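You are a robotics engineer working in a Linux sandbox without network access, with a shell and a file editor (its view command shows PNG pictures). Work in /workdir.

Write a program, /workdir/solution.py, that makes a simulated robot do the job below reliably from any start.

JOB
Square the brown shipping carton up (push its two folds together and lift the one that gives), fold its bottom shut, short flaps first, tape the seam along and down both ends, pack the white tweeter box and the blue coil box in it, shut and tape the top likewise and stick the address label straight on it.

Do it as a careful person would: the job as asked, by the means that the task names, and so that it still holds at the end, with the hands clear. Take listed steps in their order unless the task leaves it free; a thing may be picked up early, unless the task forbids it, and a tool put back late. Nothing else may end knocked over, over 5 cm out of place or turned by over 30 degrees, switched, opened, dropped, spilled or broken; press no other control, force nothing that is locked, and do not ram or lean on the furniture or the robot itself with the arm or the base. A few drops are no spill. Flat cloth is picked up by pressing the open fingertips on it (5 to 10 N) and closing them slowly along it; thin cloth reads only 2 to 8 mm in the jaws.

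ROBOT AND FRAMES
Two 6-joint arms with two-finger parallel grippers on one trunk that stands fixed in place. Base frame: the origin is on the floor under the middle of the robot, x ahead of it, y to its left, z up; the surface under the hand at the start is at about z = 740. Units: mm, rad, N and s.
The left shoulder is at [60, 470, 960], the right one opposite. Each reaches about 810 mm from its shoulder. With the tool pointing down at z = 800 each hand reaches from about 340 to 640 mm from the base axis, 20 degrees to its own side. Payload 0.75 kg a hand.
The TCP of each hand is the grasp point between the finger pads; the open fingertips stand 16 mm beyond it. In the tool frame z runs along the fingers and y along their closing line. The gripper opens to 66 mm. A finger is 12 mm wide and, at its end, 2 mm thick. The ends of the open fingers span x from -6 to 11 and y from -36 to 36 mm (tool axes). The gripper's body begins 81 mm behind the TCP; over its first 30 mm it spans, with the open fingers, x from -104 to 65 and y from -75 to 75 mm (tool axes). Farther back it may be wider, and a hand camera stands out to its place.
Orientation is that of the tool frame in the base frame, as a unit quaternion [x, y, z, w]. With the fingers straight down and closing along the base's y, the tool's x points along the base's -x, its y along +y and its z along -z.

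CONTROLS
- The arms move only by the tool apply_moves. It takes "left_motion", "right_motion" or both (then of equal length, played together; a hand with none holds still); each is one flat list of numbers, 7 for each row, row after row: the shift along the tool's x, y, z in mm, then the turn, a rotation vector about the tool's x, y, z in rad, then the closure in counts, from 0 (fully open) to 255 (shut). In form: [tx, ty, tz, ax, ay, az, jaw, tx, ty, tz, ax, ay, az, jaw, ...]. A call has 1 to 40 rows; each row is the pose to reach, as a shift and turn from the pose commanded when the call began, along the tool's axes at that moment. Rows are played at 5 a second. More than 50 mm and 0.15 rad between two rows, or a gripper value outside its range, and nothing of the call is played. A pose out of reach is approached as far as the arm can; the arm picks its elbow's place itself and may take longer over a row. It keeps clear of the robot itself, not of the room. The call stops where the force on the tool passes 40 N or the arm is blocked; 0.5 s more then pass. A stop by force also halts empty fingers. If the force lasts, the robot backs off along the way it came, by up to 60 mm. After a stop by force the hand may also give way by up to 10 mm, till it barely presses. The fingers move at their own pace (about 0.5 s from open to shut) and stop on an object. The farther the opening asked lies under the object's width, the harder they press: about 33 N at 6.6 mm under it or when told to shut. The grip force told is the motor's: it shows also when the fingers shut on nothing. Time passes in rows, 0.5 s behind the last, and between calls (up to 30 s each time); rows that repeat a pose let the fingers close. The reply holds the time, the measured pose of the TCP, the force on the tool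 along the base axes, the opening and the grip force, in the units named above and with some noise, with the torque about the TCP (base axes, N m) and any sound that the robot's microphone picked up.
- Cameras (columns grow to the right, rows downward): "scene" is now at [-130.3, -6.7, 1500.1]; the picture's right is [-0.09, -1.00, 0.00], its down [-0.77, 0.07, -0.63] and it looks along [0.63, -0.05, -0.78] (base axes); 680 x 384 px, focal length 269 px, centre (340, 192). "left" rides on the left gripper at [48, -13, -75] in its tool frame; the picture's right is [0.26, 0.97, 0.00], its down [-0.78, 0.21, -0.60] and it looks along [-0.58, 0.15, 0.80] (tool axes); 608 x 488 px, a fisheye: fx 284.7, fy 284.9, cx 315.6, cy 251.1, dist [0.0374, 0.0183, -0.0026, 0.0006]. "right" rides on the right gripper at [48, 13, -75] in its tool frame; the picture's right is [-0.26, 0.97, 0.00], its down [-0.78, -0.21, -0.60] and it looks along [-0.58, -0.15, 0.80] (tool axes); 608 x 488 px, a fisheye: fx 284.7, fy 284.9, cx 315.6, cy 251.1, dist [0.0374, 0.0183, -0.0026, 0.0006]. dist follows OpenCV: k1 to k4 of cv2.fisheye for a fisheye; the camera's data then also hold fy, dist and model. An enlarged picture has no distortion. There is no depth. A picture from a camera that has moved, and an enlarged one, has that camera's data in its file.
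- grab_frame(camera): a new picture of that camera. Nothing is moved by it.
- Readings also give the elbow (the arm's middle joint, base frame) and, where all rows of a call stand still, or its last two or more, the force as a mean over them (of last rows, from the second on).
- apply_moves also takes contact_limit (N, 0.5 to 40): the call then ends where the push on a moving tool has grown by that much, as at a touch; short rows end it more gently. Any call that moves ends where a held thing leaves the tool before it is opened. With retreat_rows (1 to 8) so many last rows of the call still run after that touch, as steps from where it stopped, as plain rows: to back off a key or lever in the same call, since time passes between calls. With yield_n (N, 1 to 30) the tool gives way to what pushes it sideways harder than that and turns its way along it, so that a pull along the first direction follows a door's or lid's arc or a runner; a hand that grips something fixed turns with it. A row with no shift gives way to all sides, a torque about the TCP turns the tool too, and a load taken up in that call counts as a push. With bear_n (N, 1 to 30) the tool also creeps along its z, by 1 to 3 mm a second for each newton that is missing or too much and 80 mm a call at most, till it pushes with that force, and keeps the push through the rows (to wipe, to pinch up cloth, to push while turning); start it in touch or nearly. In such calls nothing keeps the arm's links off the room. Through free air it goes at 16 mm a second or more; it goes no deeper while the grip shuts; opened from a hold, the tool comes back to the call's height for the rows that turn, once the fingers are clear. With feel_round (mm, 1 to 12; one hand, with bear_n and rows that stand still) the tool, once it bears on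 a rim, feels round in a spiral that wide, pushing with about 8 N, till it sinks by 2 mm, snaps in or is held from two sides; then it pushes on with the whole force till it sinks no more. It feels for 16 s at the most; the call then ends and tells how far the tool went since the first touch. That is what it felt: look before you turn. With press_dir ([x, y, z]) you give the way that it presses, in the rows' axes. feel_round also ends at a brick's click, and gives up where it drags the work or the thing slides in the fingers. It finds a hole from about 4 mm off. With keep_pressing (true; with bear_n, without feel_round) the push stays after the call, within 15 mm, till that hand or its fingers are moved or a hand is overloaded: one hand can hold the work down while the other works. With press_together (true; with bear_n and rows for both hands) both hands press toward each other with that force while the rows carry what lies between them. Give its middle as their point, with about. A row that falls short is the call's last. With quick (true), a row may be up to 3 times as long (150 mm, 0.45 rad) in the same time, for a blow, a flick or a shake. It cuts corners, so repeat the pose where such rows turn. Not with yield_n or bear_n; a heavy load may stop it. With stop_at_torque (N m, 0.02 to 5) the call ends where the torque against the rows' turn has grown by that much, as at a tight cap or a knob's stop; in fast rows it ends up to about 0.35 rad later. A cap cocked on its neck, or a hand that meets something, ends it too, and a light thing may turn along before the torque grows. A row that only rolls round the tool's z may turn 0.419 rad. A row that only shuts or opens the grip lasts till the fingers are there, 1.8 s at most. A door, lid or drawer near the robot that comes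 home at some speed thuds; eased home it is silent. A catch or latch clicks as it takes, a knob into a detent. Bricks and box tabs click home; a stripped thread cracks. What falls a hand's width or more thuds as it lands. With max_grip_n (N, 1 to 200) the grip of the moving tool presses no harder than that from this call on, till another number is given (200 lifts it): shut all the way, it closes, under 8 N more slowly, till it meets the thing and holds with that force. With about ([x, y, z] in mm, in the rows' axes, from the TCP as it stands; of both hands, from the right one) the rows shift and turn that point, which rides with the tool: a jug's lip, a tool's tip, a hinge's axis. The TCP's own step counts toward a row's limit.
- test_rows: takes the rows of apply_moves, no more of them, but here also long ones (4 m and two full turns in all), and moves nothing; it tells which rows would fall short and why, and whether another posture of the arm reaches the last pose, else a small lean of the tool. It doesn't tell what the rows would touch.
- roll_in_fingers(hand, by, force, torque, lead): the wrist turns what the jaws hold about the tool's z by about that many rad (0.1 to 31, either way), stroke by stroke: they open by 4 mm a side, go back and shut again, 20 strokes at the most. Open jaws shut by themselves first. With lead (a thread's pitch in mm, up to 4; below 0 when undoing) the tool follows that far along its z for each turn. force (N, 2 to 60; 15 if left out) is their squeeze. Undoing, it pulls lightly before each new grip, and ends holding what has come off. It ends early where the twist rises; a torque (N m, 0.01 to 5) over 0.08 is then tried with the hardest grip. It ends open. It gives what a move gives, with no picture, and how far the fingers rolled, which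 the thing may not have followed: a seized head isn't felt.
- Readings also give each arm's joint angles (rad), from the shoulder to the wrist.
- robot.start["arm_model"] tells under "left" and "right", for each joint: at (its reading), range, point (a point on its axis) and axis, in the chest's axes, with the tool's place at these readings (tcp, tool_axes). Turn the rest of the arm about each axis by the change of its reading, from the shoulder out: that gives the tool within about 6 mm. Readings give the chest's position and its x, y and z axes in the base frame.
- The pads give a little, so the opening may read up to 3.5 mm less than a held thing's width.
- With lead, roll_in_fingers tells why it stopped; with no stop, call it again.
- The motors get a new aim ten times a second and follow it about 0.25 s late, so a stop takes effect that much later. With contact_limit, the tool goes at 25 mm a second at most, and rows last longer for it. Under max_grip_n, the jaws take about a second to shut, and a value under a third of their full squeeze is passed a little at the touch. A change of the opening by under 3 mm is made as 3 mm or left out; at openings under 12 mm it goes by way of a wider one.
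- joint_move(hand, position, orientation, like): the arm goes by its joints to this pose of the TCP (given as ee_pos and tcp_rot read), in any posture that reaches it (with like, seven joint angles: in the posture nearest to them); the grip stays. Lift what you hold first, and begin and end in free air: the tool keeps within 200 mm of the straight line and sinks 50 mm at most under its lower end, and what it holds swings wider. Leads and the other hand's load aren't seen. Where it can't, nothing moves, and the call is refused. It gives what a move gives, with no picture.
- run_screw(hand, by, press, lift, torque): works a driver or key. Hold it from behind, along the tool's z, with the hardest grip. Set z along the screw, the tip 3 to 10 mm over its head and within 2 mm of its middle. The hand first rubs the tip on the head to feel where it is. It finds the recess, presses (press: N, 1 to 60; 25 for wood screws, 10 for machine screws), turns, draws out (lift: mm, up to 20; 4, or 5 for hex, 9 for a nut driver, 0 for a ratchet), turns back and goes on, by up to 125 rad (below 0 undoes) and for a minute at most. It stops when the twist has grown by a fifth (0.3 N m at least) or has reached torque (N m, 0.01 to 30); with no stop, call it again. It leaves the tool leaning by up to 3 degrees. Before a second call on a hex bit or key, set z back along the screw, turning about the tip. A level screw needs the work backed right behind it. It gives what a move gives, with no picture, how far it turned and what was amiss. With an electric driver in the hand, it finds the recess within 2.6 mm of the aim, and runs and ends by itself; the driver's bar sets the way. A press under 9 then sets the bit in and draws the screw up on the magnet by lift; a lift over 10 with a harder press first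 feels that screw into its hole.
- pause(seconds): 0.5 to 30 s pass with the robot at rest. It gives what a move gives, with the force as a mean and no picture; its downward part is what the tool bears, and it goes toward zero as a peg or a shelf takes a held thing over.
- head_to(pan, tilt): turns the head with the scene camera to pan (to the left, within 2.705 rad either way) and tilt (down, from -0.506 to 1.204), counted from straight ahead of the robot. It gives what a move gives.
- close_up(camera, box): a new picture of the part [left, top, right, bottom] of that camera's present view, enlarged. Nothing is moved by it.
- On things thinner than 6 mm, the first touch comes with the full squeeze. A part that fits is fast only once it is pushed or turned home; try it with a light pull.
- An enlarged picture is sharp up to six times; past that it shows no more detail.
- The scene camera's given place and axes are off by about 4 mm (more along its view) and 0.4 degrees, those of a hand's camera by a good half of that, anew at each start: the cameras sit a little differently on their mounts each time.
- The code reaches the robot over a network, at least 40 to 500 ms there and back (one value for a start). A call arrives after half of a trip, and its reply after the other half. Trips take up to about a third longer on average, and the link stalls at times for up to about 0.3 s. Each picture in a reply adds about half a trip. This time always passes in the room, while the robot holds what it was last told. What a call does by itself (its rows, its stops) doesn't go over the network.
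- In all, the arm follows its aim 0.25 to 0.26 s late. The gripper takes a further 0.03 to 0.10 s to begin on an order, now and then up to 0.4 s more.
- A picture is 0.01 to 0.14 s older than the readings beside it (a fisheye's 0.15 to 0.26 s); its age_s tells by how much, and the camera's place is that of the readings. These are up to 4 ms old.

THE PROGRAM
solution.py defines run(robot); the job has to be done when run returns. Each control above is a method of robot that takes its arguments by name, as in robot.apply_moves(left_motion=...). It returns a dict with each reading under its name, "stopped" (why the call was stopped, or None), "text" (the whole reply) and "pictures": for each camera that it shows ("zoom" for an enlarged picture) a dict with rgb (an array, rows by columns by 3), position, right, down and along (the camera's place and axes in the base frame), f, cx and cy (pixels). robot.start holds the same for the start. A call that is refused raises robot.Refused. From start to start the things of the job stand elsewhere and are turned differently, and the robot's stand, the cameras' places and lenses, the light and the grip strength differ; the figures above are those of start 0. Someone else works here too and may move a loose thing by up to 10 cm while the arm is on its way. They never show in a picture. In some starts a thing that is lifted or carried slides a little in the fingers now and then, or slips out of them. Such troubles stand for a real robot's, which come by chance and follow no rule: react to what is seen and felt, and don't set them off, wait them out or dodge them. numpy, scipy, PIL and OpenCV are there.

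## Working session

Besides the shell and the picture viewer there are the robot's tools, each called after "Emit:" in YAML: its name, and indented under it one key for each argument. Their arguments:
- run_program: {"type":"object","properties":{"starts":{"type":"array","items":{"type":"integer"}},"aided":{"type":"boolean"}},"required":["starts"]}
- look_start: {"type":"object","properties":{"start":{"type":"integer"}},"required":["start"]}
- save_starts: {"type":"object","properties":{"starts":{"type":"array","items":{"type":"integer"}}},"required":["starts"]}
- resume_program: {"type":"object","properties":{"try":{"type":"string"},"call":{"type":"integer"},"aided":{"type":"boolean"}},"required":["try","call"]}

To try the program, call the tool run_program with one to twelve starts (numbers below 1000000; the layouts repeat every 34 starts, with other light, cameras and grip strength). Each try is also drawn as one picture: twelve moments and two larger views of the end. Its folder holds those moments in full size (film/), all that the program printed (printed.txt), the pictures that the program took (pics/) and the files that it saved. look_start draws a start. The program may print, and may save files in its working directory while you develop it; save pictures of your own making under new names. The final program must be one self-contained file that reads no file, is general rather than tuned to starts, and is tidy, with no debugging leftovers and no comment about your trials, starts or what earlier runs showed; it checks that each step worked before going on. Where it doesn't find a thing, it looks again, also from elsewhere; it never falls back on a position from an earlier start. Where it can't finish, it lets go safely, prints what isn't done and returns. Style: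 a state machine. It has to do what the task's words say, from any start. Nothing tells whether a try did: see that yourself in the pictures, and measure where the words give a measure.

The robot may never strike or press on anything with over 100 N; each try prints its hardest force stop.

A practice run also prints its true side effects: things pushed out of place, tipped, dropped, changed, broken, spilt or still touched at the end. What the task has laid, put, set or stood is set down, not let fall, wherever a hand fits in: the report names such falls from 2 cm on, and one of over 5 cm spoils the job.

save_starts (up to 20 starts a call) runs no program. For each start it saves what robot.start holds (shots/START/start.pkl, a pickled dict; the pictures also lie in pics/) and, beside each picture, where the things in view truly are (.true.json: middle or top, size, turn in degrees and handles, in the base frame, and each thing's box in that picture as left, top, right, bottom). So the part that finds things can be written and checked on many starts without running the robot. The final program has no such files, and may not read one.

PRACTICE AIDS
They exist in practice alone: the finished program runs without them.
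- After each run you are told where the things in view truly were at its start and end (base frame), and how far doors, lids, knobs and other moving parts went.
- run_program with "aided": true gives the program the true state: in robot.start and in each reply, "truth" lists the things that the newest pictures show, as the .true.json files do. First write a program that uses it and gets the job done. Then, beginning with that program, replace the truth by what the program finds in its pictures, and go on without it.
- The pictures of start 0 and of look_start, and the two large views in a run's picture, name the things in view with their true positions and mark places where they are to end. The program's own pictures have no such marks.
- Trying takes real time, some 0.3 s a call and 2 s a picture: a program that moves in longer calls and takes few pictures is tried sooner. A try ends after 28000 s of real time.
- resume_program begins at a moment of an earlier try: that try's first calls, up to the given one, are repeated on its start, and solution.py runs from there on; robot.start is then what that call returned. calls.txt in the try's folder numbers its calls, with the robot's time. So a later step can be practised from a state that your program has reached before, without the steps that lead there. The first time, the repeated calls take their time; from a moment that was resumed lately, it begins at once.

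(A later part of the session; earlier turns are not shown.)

```bash
cd /workdir; sed -n 251,470p src/h_job.py; cat src/z_dev.py
```

```text
            cases = [(Thing(flat_carton, place), self.lay_out), *((self.lying([*place, shear]), self.take_fold) for shear in (30, 55, 85))]
        elif BOTTOM not in self.done:
            cases = [(self.lying([*place, 90]), self.stand_up), (self.standing(place, 0, True), self.fold_short)]
        else:
            cases = [(self.lying([*place, 90]), self.stand_up), (self.standing(place, 90, True), self.lay_over),
                     (self.standing(place, 0, False), self.pack)]
        state = cases[self.scene.tell(CARTON, [thing for thing, _ in cases])][1]
        self.on_flaps = BOTTOM not in self.done or state == self.lay_over
        return state

    def stand_up(self):
        """Takes the lying carton by its upper long flap, and stands it with that end up."""
        goal = self.planner.standing_spot(self.carton, self.on_flaps)
        plan = self.reach_for(CARTON, lambda values: self.planner.raising(values, goal, self.on_flaps))
        self.rig.move(part(plan, 1, 2))
        self.rig.settle(RIGHT)
        self.rig.move(part(plan, 2, 3))
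        self.rig.move(part(plan, 3, 4), step=5, rest=5, max_grip_n=200)
        check(0.8 < self.arms[RIGHT].gap < 12, 'the flap was missed')
        self.things[CARTON].values[:3] = goal
        self.rig.carry(RIGHT, plan[RIGHT][4:7], step=10, angle=0.07)
        self.rig.advance(RIGHT, -Z, 70, step=4)
        self.things[CARTON] = self.standing(goal, 0, self.on_flaps)
        self.rig.grip(RIGHT, 30)
        self.rig.shift(RIGHT, Z * 75)
        self.scene.park(RIGHT)
        check(self.scene.glance(CARTON, SCENE), 'the carton does not stand')
        return self.fold_short if self.on_flaps else self.pack

    # ------------------------------------------------------------ states: shutting an end

    def fold_short(self):
        self.bring_to_work()
        plan = self.reach_for(CARTON, lambda values: self.planner.short_flaps(values, self.on_flaps))
        self.rig.move(part(plan, 1, 2), max_grip_n=200)
        self.rig.settle(*HANDS)
        self.rig.move(part(plan, 2, -5), step=8)
        for k in (-5, -4, -3):
            with contextlib.suppress(Stopped):
                self.rig.move(part(plan, k, k + 1), rest=4)
        self.rig.move(part(plan, -3), step=15)
        self.things[CARTON].values[4:6] = 90
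        return self.fold_long

    def fold_long(self):
        plan = self.reach_for(CARTON, lambda values: self.planner.long_flaps(values, self.on_flaps))
        self.rig.move(part(plan, 1, 2))
        self.rig.settle(*HANDS)
        self.rig.move(part(plan, 2), step=6)
        for hand in HANDS:
            self.rig.advance(hand, -Z, 30, lag=2.5)
            self.check_shut(hand)
        self.rig.move({hand: [shifted(arm.aim, Z * 85)] for hand, arm in self.arms.items()})
        return self.hold_flaps

    def hold_flaps(self):
        """Brings the half of the seam that is not taped to the right, and holds the flaps down with the left hand."""
        self.carton[6:8] = 90 if self.halves else SPRUNG
        self.scene.park(RIGHT)
        self.bring_to_work()
        self.scene.park(RIGHT)
        plan = self.reach_for(CARTON, lambda values: (0, {LEFT: [hold_pose(values, self.on_flaps, up) for up in (75, 15)]}))
        self.rig.settle(LEFT)
        self.rig.move(part(plan, 1), step=8)
        self.rig.advance(LEFT, -Z, 51, lag=9)
        self.check_shut(LEFT)
        self.carton[6:8] = 90
        return self.take_gun

    def take_gun(self):
        self.scene.free_hands = [RIGHT]
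        plan = self.reach_for(TAPE_GUN, self.planner.arming)
        check(self.scene.glance(CARTON, SCENE, reach=30), 'the carton is not where it was held')
        self.rig.move(part(plan, 1, 2))
        check(15 < self.rig.grip(RIGHT, 0) < 30, "the tape gun's handle was missed")
        found, self.held_gun = self.things.pop(TAPE_GUN).values, IN_LINE
        if self.gun_home is None or apart(found, self.gun_home) > 30:
            self.gun_home = found
        self.rig.carry(RIGHT, plan[RIGHT][2:], step=15, angle=0.08, rest=4)
        return self.tape

    def lay_gun_down(self):
        poses = gun_plan(self.gun_home)[RIGHT]
        self.rig.carry(RIGHT, [*poses[:1:-1], poses[1]._replace(gap=0)], step=15, angle=0.08)
        self.rig.grip(RIGHT, OPEN)
        self.things[TAPE_GUN], self.held_gun = Thing(lying_gun, self.gun_home), None
        self.rig.move({RIGHT: poses[:1]})

    def tape(self):
        """Tapes from the middle of the seam to its right end, and down that end."""
        for first, last in ((0, 2), (2, 3), (3, 7), (7, 8), (8, None)):
            check(self.arms[RIGHT].holds, 'the tape gun is not in the hand')
            self.held_gun = self.scene.measure(RIGHT, self.held_gun, gun)
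            self.rig.move(roller_plan(self.carton, self.on_flaps, self.held_gun, ROLLER_WAY[first:last]), step=8, angle=0.06, rest=4)
        self.lay_gun_down()
        return self.check_tape

    def check_tape(self):
        self.rig.move({LEFT: [hold_pose(self.carton, self.on_flaps, 70)]})
        self.scene.free_hands = HANDS
        frame = Frame(self.scene.locate(CARTON).values)
        top = wall_middle(self.on_flaps) - TABLE + LONG_HINGE
        self.scene.travel(RIGHT, view_pose(self.carton, self.on_flaps), rest=6)
        picture = self.rig.look(RIGHT)
        check(taped(picture, [frame(along, 0, top) for along in range(0, 101, 10)], frame.v), 'the seam is not taped')
        check(taped(picture, [frame(LENGTH / 2 + CARD, 0, top - down) for down in range(15, 41, 5)], frame.v),
              'the tape does not run down the end')
        self.halves += 1
        if self.halves == 1:
            self.carton[2] -= 180
            return self.hold_flaps
        self.halves = 0
        self.done.add(BOTTOM if self.on_flaps else TOP)
        return self.lay_over if self.on_flaps else self.take_label

    def lay_over(self):
        self.bring(lambda carton: self.planner.lying_spot(carton)[0] * 2, WORK_SPOTS, 'lay the carton over')
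        lying = self.planner.lying_spot(self.carton[:3])[1]
        plan = self.squeeze(self.reach_for(CARTON, lambda values: self.planner.tipping(values, lying)))
        self.rig.move(plan, step=8, angle=0.06)
        self.on_flaps = False
        self.things[CARTON] = self.lying(lying)
        self.scene.park(*HANDS)
        check(self.scene.glance(CARTON, SCENE), 'the carton does not lie on its side')
        return self.stand_up

    # ------------------------------------------------------------ states: packing and labelling

    def pack(self):
        name = self.unpacked[0]
        floor = TABLE + 4 + sum(BOXES[other][2] for other in self.packed)
        self.scene.locate(CARTON)
        self.slide_tray(self.planner.tray_near(self.locate_tray(), self.carton))
        plan = self.reach_for(name, lambda values: self.planner.packing(name, values, self.carton, floor))
        self.rig.move({RIGHT: [shifted(plan[RIGHT][1], Z * 32)]})
        self.rig.settle(RIGHT)
        self.rig.move(part(plan, 1, 2), step=6)
        check(abs(self.rig.grip(RIGHT, 0, 10) - BOXES[name][0]) < 5, f'the {name} box was missed')
        self.rig.carry(RIGHT, plan[RIGHT][2:6], step=15)
        check(abs(self.arms[RIGHT].gap - BOXES[name][0]) < 5, f'the {name} box has slipped')
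        self.rig.move(part(plan, 6), step=3)
        self.rig.grip(RIGHT, OPEN)
        self.rig.move({RIGHT: [plan[RIGHT][4]._replace(gap=OPEN)]})
        self.packed.append(name)
        del self.things[name]
        if self.unpacked:
            return self.pack
        self.done.add(PACK)
        return self.fold_short

    def take_label(self):
        self.scene.park(*HANDS)
        self.things[CARTON] = Thing(shut_carton, self.carton[:4], [3])
        pinches = self.planner.pinches(self.scene.locate(FEEDER).values)
        self.bring(lambda carton: self.planner.labelling(carton, pinches)[0], LABEL_SPOTS, 'stick the label on')
        self.pinch = self.planner.labelling(self.carton, pinches)[1]
        plan = self.reach_for(FEEDER, lambda values: self.planner.peeling(values, *self.pinch))
        self.rig.move(part(plan, 1, 2))
        self.rig.settle(LEFT)
        self.rig.move(part(plan, 2, 3), step=4)
        self.rig.grip(LEFT, 0)
        self.rig.move(part(plan, 4), step=5)
        return self.lay_label

    def lay_label(self):
        """The left hand lays the label down as the cameras guide it; the right one holds it while the left lets go."""
        held, roll = pinched(*self.pinch), self.pinch[1]
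        spot = label_spot(self.carton)
        self.scene.travel(LEFT, self.planner.laying(spot, held, roll)[1][LEFT][0])
        self.scene.travel(RIGHT, view_pose(spot, False))
        check(self.scene.glance(CARTON, SCENE, RIGHT), 'the carton is not in its place')
        spot = label_spot(self.carton)
        for _ in range(2):
            self.rig.settle(LEFT)
            held = self.scene.measure(LEFT, held, label)
            plan = self.planner.laying(spot, held, roll)[1]
            self.rig.move(part(plan, 0, 1), rest=4)
        self.rig.move(part(plan, 1, 6), step=4)
        self.scene.travel(RIGHT, dab_pose(spot, 20, 70))
        self.dab(spot, 20)
        self.rig.move(part(plan, 6), step=4)
        self.scene.park(LEFT)
        self.rig.shift(RIGHT, Z * 50)
        self.things[STUCK_LABEL] = Thing(stuck_label, spot)
        return self.press_label

    def press_label(self):
        self.scene.park(RIGHT)
        check(self.scene.glance(STUCK_LABEL, SCENE, reach=40), 'the label is not on the carton')
        spot = self.things[STUCK_LABEL].values
        self.scene.travel(RIGHT, dab_pose(spot, 48, 50))
        for along in (48, -15, -48):
            self.dab(spot, along)
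            self.rig.shift(RIGHT, Z * 30)
        self.scene.park(RIGHT)
        self.scene.locate(CARTON)
        check(self.scene.glance(STUCK_LABEL, SCENE, reach=40), 'the label is not on the carton')
        if abs(self.things[STUCK_LABEL].yaw - self.carton[2]) < 5:
            self.done.add(STICK)
        return self.tidy_up

    def dab(self, spot, along):
        self.rig.move({RIGHT: [dab_pose(spot, along, 25), dab_pose(spot, along, 8)]})
        self.rig.advance(RIGHT, -Z, 24, lag=3)

    def tidy_up(self):
        self.scene.park(RIGHT)
        self.slide_tray(self.tray_home)
        self.done.add(TIDY)


def run(robot):
    job = Job(robot)
    job.run(job.survey)


# ---------------------------------------------------------------- development layer
import pickle, time, io, types, os
np.set_printoptions(precision=0, suppress=True, linewidth=200)
TRUTH = {}
DEV = dict(resume=None, stop=None, verbose=(), tries=1, state=None, patch=None)
G = globals()
def slim(p): return {**p, 'maps': {}}
def F(v): return ','.join('%.0f' % x for x in np.ravel(v))
LOG = []
def log(*a):
    line = ' '.join(str(x) for x in a); LOG.append(line)
    open('log.txt', 'a').write(line + '\n')
_call = Rig.call
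def _counted(self, control, **kw):
    r = _call(self, control, **kw)
    self.calls = getattr(self, 'calls', 0) + 1
    self.last = {k: v for k, v in r.items() if k.endswith('force') or k == 'clock'}
    if r.get('truth'):
        for t in r['truth']: TRUTH[t['name'].replace('brown shipping carton', 'C').strip()] = t
    return r
Rig.call = _counted
class _P(pickle.Pickler):
    def persistent_id(s, o):
        if o is s.robot: return 'ROBOT'
        if isinstance(o, (type, types.FunctionType)) and G.get(getattr(o, '__name__', '')) is o: return o.__name__
class _U(pickle.Unpickler):
    def persistent_load(s, k): return s.robot if k == 'ROBOT' else G[k]
def save(job, name):
    if job.rig.view: job.rig.view = slim(job.rig.view)
    with open(name, 'wb') as f: p = _P(f); p.robot = job.rig.robot; p.dump(job)
def load(robot, name):
    with open(name, 'rb') as f: u = _U(f); u.robot = robot; return u.load()
def truth_line():
    T = TRUTH; s = ' '.join('%s%s=%.0f' % (k.split()[1][0], k.split()[2][0], t['now']) for k, t in sorted(T.items()) if 'now' in t and k[0] == 'C' and abs(t['now']) > 1.5)
    if 'C' in T: s += ' C %s y%.0f t%.0f' % (F(T['C']['centre']), T['C']['yaw'], T['C']['tilt'])
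    if 'C inside' in T: s += ' I %s' % F(T['C inside']['top'])
    return s
_move = Rig.move
def peek(rig):
    TRUTH.clear(); c = JOB[0].things[CARTON]; rig.look(SCENE, c.corners + Z * 20); log('     T', rig.calls, truth_line())
JOB = []
def _logged_move(self, plan, *a, **k):
    n = len(next(iter(plan.values())))
    if JOB[0].entering in DEV.get('trace', ()) and n > 1 and not a and type(self.robot).__name__ != 'Mock':
        for i in range(n): _logged_move(self, part(plan, i, i + 1), **k); peek(self)
        return
    try: _move(self, plan, *a, **k)
    except Trouble as e: log('  !', self.calls, str(e)[:110]); raise
    finally:
        if not getattr(self, 'quiet', 0):
            log('  m', self.calls, *['%s %s lag %s g%.0f F%s' % (h[0], F(self.arms[h].pose.place + self.arms[h].pose.axes @ TIP), F(self.arms[h].lag), self.arms[h].gap, F(self.last.get(h + '_ft_force', 0))) for h in plan])
Rig.move = _logged_move
_advance = Rig.advance
def _logged_advance(self, hand, *a, **k):
    self.quiet = 1
    try: r = _advance(self, hand, *a, **k)
    finally: self.quiet = 0
    log('  adv', self.calls, r, *['%s %s lag %s F%s' % (h[0], F(self.arms[h].pose.place + self.arms[h].pose.axes @ TIP), F(self.arms[h].lag), F(self.last.get(h + '_ft_force', 0))) for h in (hand, k.get('against')) if h])
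    return r
Rig.advance = _logged_advance
_match = Scene.match
def _logged_match(self, thing, pictures, *a):
    f = _match(self, thing, pictures, *a); name = [k for k, t in self.things.items() if t is thing]
    log('  see', self.rig.calls, name[0][:6] if name else '', F(f.values), '%.2f/%d' % (f.share, f.count), truth_line() if name == [CARTON] else ''); TRUTH.clear()
    save_fit(self, thing, pictures, f)
    return f
def save_fit(self, thing, pictures, f):
    with open('fit%d.pkl' % self.rig.calls, 'wb') as o:
        p = _P(o); p.robot = self.rig.robot; p.dump((thing, [{**slim(q), 'rgb': cv2.imencode('.png', q['rgb'])[1]} for q in pictures], self.in_front(thing), f))
Scene.match = _logged_match
_measure = Scene.measure
def _logged_measure(self, hand, held, solids_at):
    G['fit'] = (lambda *a, **k: FITS.append((a, _fit(*a, **k))) or FITS[-1][1])
    try: held = _measure(self, hand, held, solids_at); return held
    finally:
        G['fit'] = _fit; aim, h = self.rig.arms[hand].aim, held; A = aim.axes @ h.axes; r = aim.place + aim.axes @ h.place; (a, f) = FITS.pop()
        s = '  %s %d %.2f/%d in %s at %s lean %.0f side %.0f' % (solids_at.__name__, self.rig.calls, f.share, f.count, F(h.place), F(r), np.degrees(np.arccos(-A[2, 0])), np.degrees(np.arcsin(A[2, 2 if hand == RIGHT else 1])))
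        g = TRUTH.get('red tape gun') if hand == RIGHT else None
        if g: s += ' err %s' % F(r + A @ vec(-141.5, 50.5, 0) - g['centre'])
        if hand == LEFT: g = TRUTH.get('address label', {}); s += ' az %.1f T %s %s %s' % (wrap(azimuth(A[:, 1]), 180), g.get('centre'), g.get('yaw'), g.get('tilt'))
        log(s); solids, pics = a[0](f.values)
        with open('held%d.pkl' % self.rig.calls, 'wb') as o:
            p = _P(o); p.robot = self.rig.robot; p.dump((solids, [{**slim(q), 'rgb': cv2.imencode('.png', q['rgb'])[1]} for q in pics], a[3], f))
_fit, FITS = fit, []
Scene.measure = _logged_measure
class Halt(BaseException): pass
def _wrap(name):
    f = getattr(Job, name)
    @functools.wraps(f)
    def state(self):
        self.entered = getattr(self, 'entered', 0) + 1
        key = '%s%s' % (name, '' if self.on_flaps else '2'); n = self.rig.calls = getattr(self.rig, 'calls', 0)
        self.entering = name; save(self, 'm%d.pkl' % n)
        log('STATE', key, n, 't=%.0f' % getattr(self.rig, 'last', {}).get('clock', 0)); print(key, n, end=' | ')
        if DEV['stop'] and key in DEV['stop'] and self.entered > self.first: raise Halt
        return f(self)
    setattr(Job, name, state)
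def states():
    import re
    return [k for k in 'survey make_room lay_out push_open take_fold raise_fold find_carton overbend stand_up fold_short fold_long hold_flaps take_gun tape check_tape lay_over pack take_label lay_label press_label tidy_up'.split() + DEV.get('more', []) if hasattr(Job, k)]
def mock_up(robot):
    V, edges = pickle.load(open('/workdir/scratch/layouts.pkl', 'rb'))[robot.number]
    M = {CARTON: flat_carton, PARTS_TRAY: tray, 'white': functools.partial(box, 'white'), 'blue': functools.partial(box, 'blue'), TAPE_GUN: lying_gun, FEEDER: feeder}
    def survey(self): self.things.update({k: Thing(m, V[k]) for k, m in M.items()}); self.front, self.left, self.back = edges
    def soft(ok, what):
        if not ok and any(w in what for w in ('no room', 'reach', 'cannot follow', 'free way', 'come to its')): raise Trouble(what)
    Scene.survey = survey; Scene.calibrate = lambda s: None; Scene.glance = lambda s, *a, **k: True; G['check'] = soft
    def adv(self, hand, way, distance, *a, **k):
        d = 22 if k.get('against') else min(14, distance) if distance < 60 else 40
        self.shift(hand, way * d); return d
    Rig.advance = adv; Scene.measure = lambda s, hand, held, m: held; G['save'] = lambda *a: None
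    for k, v in DEV.get('mock', {}).items(): setattr(Job, k, v)
_wrapped = []
def run(robot):
    G['TRIES'] = DEV['tries']
    open('log.txt', 'w')
    if not _wrapped: _wrapped.extend(_wrap(k) for k in states())
    if (type(robot).__name__ == 'Mock'): mock_up(robot)
    if DEV['resume'] and not (type(robot).__name__ == 'Mock'):
        job = load(robot, '/workdir/runs/' + DEV['resume'] + '.pkl'); job.entered -= 1
        for arm in job.arms.values():
            arm.read(robot.start)
            if not hasattr(arm, 'play'): arm.play, arm.trim = vec((0.12, 1.1, 0.38, 0.1, 0.2, 0.18), (0, -0.5, -0.1, 0, -0.1, 0)), np.zeros((2, 6))
        if not hasattr(job, 'done'): job.done = set()
        state = getattr(job, DEV['state'] or job.entering)
    else: job = Job(robot); state = job.survey
    JOB[:] = [job]
    job.first = getattr(job, 'entered', 0) + 1
    if DEV['patch']: DEV['patch'](job)
    try: job.run(state)
    except Halt: pass
    print('calls', job.rig.calls)
```

```bash
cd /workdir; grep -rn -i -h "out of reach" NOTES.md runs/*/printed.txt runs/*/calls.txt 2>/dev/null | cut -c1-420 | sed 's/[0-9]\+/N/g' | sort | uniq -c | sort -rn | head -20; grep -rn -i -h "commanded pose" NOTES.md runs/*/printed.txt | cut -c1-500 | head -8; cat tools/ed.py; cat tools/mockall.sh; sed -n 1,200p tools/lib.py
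```

```text
      3 N:push_open N | push_open: the carton is out of reach
      1 N:survey N | make_room N | lay_out N | push_open N | raise_fold N | overbend N | stand_up N | stand_up: a row was out of reach
      1 N:survey N | make_room N | lay_out N | lay_out: the carton is out of reach
      1 N:left hand out of reach, approached as far as the arm can: row N (row N: the arm can't take that pose from this posture; short by N.N mm and N.N rad)
      1 N:- run N: put-down of gun = reverse arc, fine. mark N_startN/down(N). run N: a row that falls short ENDS the call, only told in text ('out of reach'); left tool tilt~N radial at reach N = wrist singularity -> choose tilt by reach
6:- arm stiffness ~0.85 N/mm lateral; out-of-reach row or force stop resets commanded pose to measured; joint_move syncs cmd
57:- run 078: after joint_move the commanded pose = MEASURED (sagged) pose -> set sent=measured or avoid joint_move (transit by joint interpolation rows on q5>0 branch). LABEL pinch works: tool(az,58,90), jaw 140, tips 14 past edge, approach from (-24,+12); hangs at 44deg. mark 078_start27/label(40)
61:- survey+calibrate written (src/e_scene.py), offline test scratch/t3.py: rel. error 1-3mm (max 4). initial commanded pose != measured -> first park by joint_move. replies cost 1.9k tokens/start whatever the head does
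5:STOP stopped in row 2 (left hand): the force on the tool passed its limit at 40 N (the readings are from after the stop); the commanded pose is now the measured one
26:STOP stopped in row 5 (right hand): the force on the tool passed its limit at 40 N (the readings are from after the stop); the commanded pose is now the measured one
19:STOP stopped in row 5 (right hand): the force on the tool passed its limit at 40 N (the readings are from after the stop); the commanded pose is now the measured one
27:STOP stopped in row 4 (right hand): the force on the tool passed its limit at 40 N (the readings are from after the stop); the commanded pose is now the measured one
33:STOP stopped in row 5 (right hand): the force on the tool passed its limit at 40 N (the readings are from after the stop); the commanded pose is now the measured one
def sub(f,a,b):
    f='/workdir/src/'+f;s=open(f).read();assert s.count(a)==1,(f,a,s.count(a));open(f,'w').write(s.replace(a,b))
def cut(f,a,b,new):
    """replace from the start of a up to the start of b"""
    f='/workdir/src/'+f;s=open(f).read();assert s.count(a)==1,(f,a,s.count(a));i=s.index(a);j=s.index(b,i+1) if b else len(s);open(f,'w').write(s[:i]+new+s[j:])
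A,B,C,D,E,P,G,J='a_geometry.py b_vision.py c_things.py d_rig.py e_scene.py f_plans.py g_planner.py h_job.py'.split()
#!/bin/bash
# mockall.sh START... : only the failures
cd /workdir; for i in ${@:-$(seq 0 33)}; do echo $i; done | xargs -P 2 -I{} sh -c 'python3 tools/mock.py {} 2>&1 | tail -4 | tr "\n" " " | sed "s/.*| \([^|]*| [^|]*\)$/\1/; s/Not done.*mock/mock/" | cut -c1-200; echo' | grep . | sed 's/.*job is done.*mock \([0-9]*\) calls \([0-9]*\).*/ok\1(\2)/' | tr '\n' ' ' | sed 's/ \([a-z_2]* [0-9]* |\)/\n\1/g'; echo
"""dev helper: from lib import * gives the program's names plus drawing aids"""
import glob as _g,pickle,json,time,sys,os
for _f in sorted(_g.glob('/workdir/src/[a-y]_*.py')): exec(compile(open(_f).read(),_f,'exec'),globals())
np.set_printoptions(precision=1,suppress=True,linewidth=200)
def loadpic(f):
    c=json.load(open(f.replace('.png','.json')))
    for k in ('position','right','down','along'): c[k]=np.array(c[k])
    c['rgb']=cv2.imread(f)[:,:,::-1].copy();c['maps']={};return c
def draw(pic,solids,col=(0,255,0),im=None):
    if im is None: im=np.ascontiguousarray(pic['rgb'][:,:,::-1]).copy()
    for p in outline(pic,solids,(),3).pixels: im[int(p[1]),int(p[0])]=col
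    return im
def wire(pic,solids,col=(0,255,0),im=None):
    if im is None: im=np.ascontiguousarray(pic['rgb'][:,:,::-1]).copy()
    for s in solids:
        c=corners(s)
        for a,b in s.shape.edges:
            P=project(pic,np.linspace(c[a],c[b],6))
            if np.abs(P).max()<5000: cv2.polylines(im,[(P*16-8).astype(np.int32)],False,col,1,cv2.LINE_AA,4)
    return im
def mont(ims,cols,scale=1,out='/workdir/scratch/m.png'):
    H=max(i.shape[0] for i in ims);W=max(i.shape[1] for i in ims);rows=-(-len(ims)//cols);M=np.zeros((rows*H,cols*W,3),np.uint8)
    for k,i in enumerate(ims): M[k//cols*H:k//cols*H+i.shape[0],k%cols*W:k%cols*W+i.shape[1]]=i
    cv2.imwrite(out,cv2.resize(M,None,fx=scale,fy=scale,interpolation=cv2.INTER_AREA))
def truth_of(s):
    T={}
    for c in ('scene','left','right'):
        for t in json.load(open(f'/workdir/shots/{s}/pics/000_{c}.true.json'))['things']: T[t['name'].replace('brown shipping carton','C').strip()]=t
    return T
def hits(pic,solids,others=(),reach=4,k=2,crop=True,pad=25):
    """contour points: green = edge found within 2px, red = not, blue = hidden"""
    L=outline(pic,solids,others,5);off,good,hid=edges_near(pic,L,reach)
    im=cv2.resize(np.ascontiguousarray(pic['rgb'][:,:,::-1]),None,fx=k,fy=k,interpolation=cv2.INTER_CUBIC)
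    for p,n,o,g,h in zip(L.pixels,L.normals,off,good,hid):
        cv2.circle(im,tuple((p*k).astype(int)),1,(0,255,0) if g and abs(o)<2 else (0,255,255) if g else (255,0,0) if h else (0,0,255),-1)
    if crop and len(L.pixels):
        a=np.maximum(L.pixels.min(0)-pad,0).astype(int)*k;b=(L.pixels.max(0)+pad).astype(int)*k;im=im[a[1]:b[1],a[0]:b[0]]
    return im
def truevals(T):
    V={}
    for k,nm in ((CARTON,'C'),(PARTS_TRAY,'orange parts tray'),('white','white tweeter box'),('blue','blue coil box'),(TAPE_GUN,'red tape gun'),(FEEDER,'address label')):
        if nm in T:
            c=vec(*T[nm]['centre']);y=T[nm]['yaw']
            if k==CARTON: c=c+75*heading(y)
            if k==TAPE_GUN: c=vec(*T[nm]['handles'][0])
            if k==FEEDER: y+=90
            V[k]=vec(c[0],c[1],y)
    return V
def models(): return {CARTON:flat_carton,PARTS_TRAY:tray,'white':functools.partial(box,'white'),'blue':functools.partial(box,'blue'),TAPE_GUN:lying_gun,FEEDER:feeder}
def fitin(im,W,H):
    s=min(W/im.shape[1],H/im.shape[0]);return cv2.resize(im,None,fx=s,fy=s,interpolation=cv2.INTER_AREA)
import types as _t
class _U(pickle.Unpickler):
    def persistent_load(s,k): return None if k=='ROBOT' else globals()[k]
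def rundir(r): return sorted(_g.glob('/workdir/runs/%s*'%r))[-1]
def loadfit(r,n):
    thing,pics,others,f=_U(open('%s/fit%s.pkl'%(rundir(r),n),'rb')).load()
    for p in pics: p['rgb']=cv2.imdecode(p['rgb'],1)
    return thing,pics,others,f
def loadjob(r,n): return _U(open('%s/m%s.pkl'%(rundir(r),n),'rb')).load()
def why(hand,poses):
    """what limits a path"""
    worst=(1e9,)
    for i,(a,b) in enumerate(zip(poses,poses[1:])):
        for p in filled([a,b]):
            q,w,pts=inverse(hand,p),wrist(hand,p),hull(p)
            c={**{'q%dlo'%(k+1):np.degrees(q-LOWEST)[k] for k in range(6)},**{'q%dhi'%(k+1):np.degrees(HIGHEST-q)[k] for k in range(6)},'rad':(np.hypot(w[0],w[1])-175)/3,'plat':(np.maximum(pts[:,0]-PLATFORM[0],pts[:,2]-PLATFORM[2]).min()-5)/3}
            k=min(c,key=c.get);worst=min(worst,(c[k],k,i))
    return '%3.0f %s@%d'%worst
LAY=pickle.load(open('/workdir/scratch/layouts.pkl','rb'))
def scene_of(n,away=True):
    V,edges=LAY[n];sc=Scene(None);sc.things.update({k:Thing(m,V[k]) for k,m in models().items()});sc.front,sc.left,sc.back=edges;pl=Planner(sc)
    if away:
        t=sc.things[PARTS_TRAY].values.copy();d=pl.tray_away(t)-t
        for k in (PARTS_TRAY,*BOXES): sc.things[k].values=sc.things[k].values+d
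    return sc,pl
def F(v): return ','.join('%.0f' % x for x in np.ravel(v))
```

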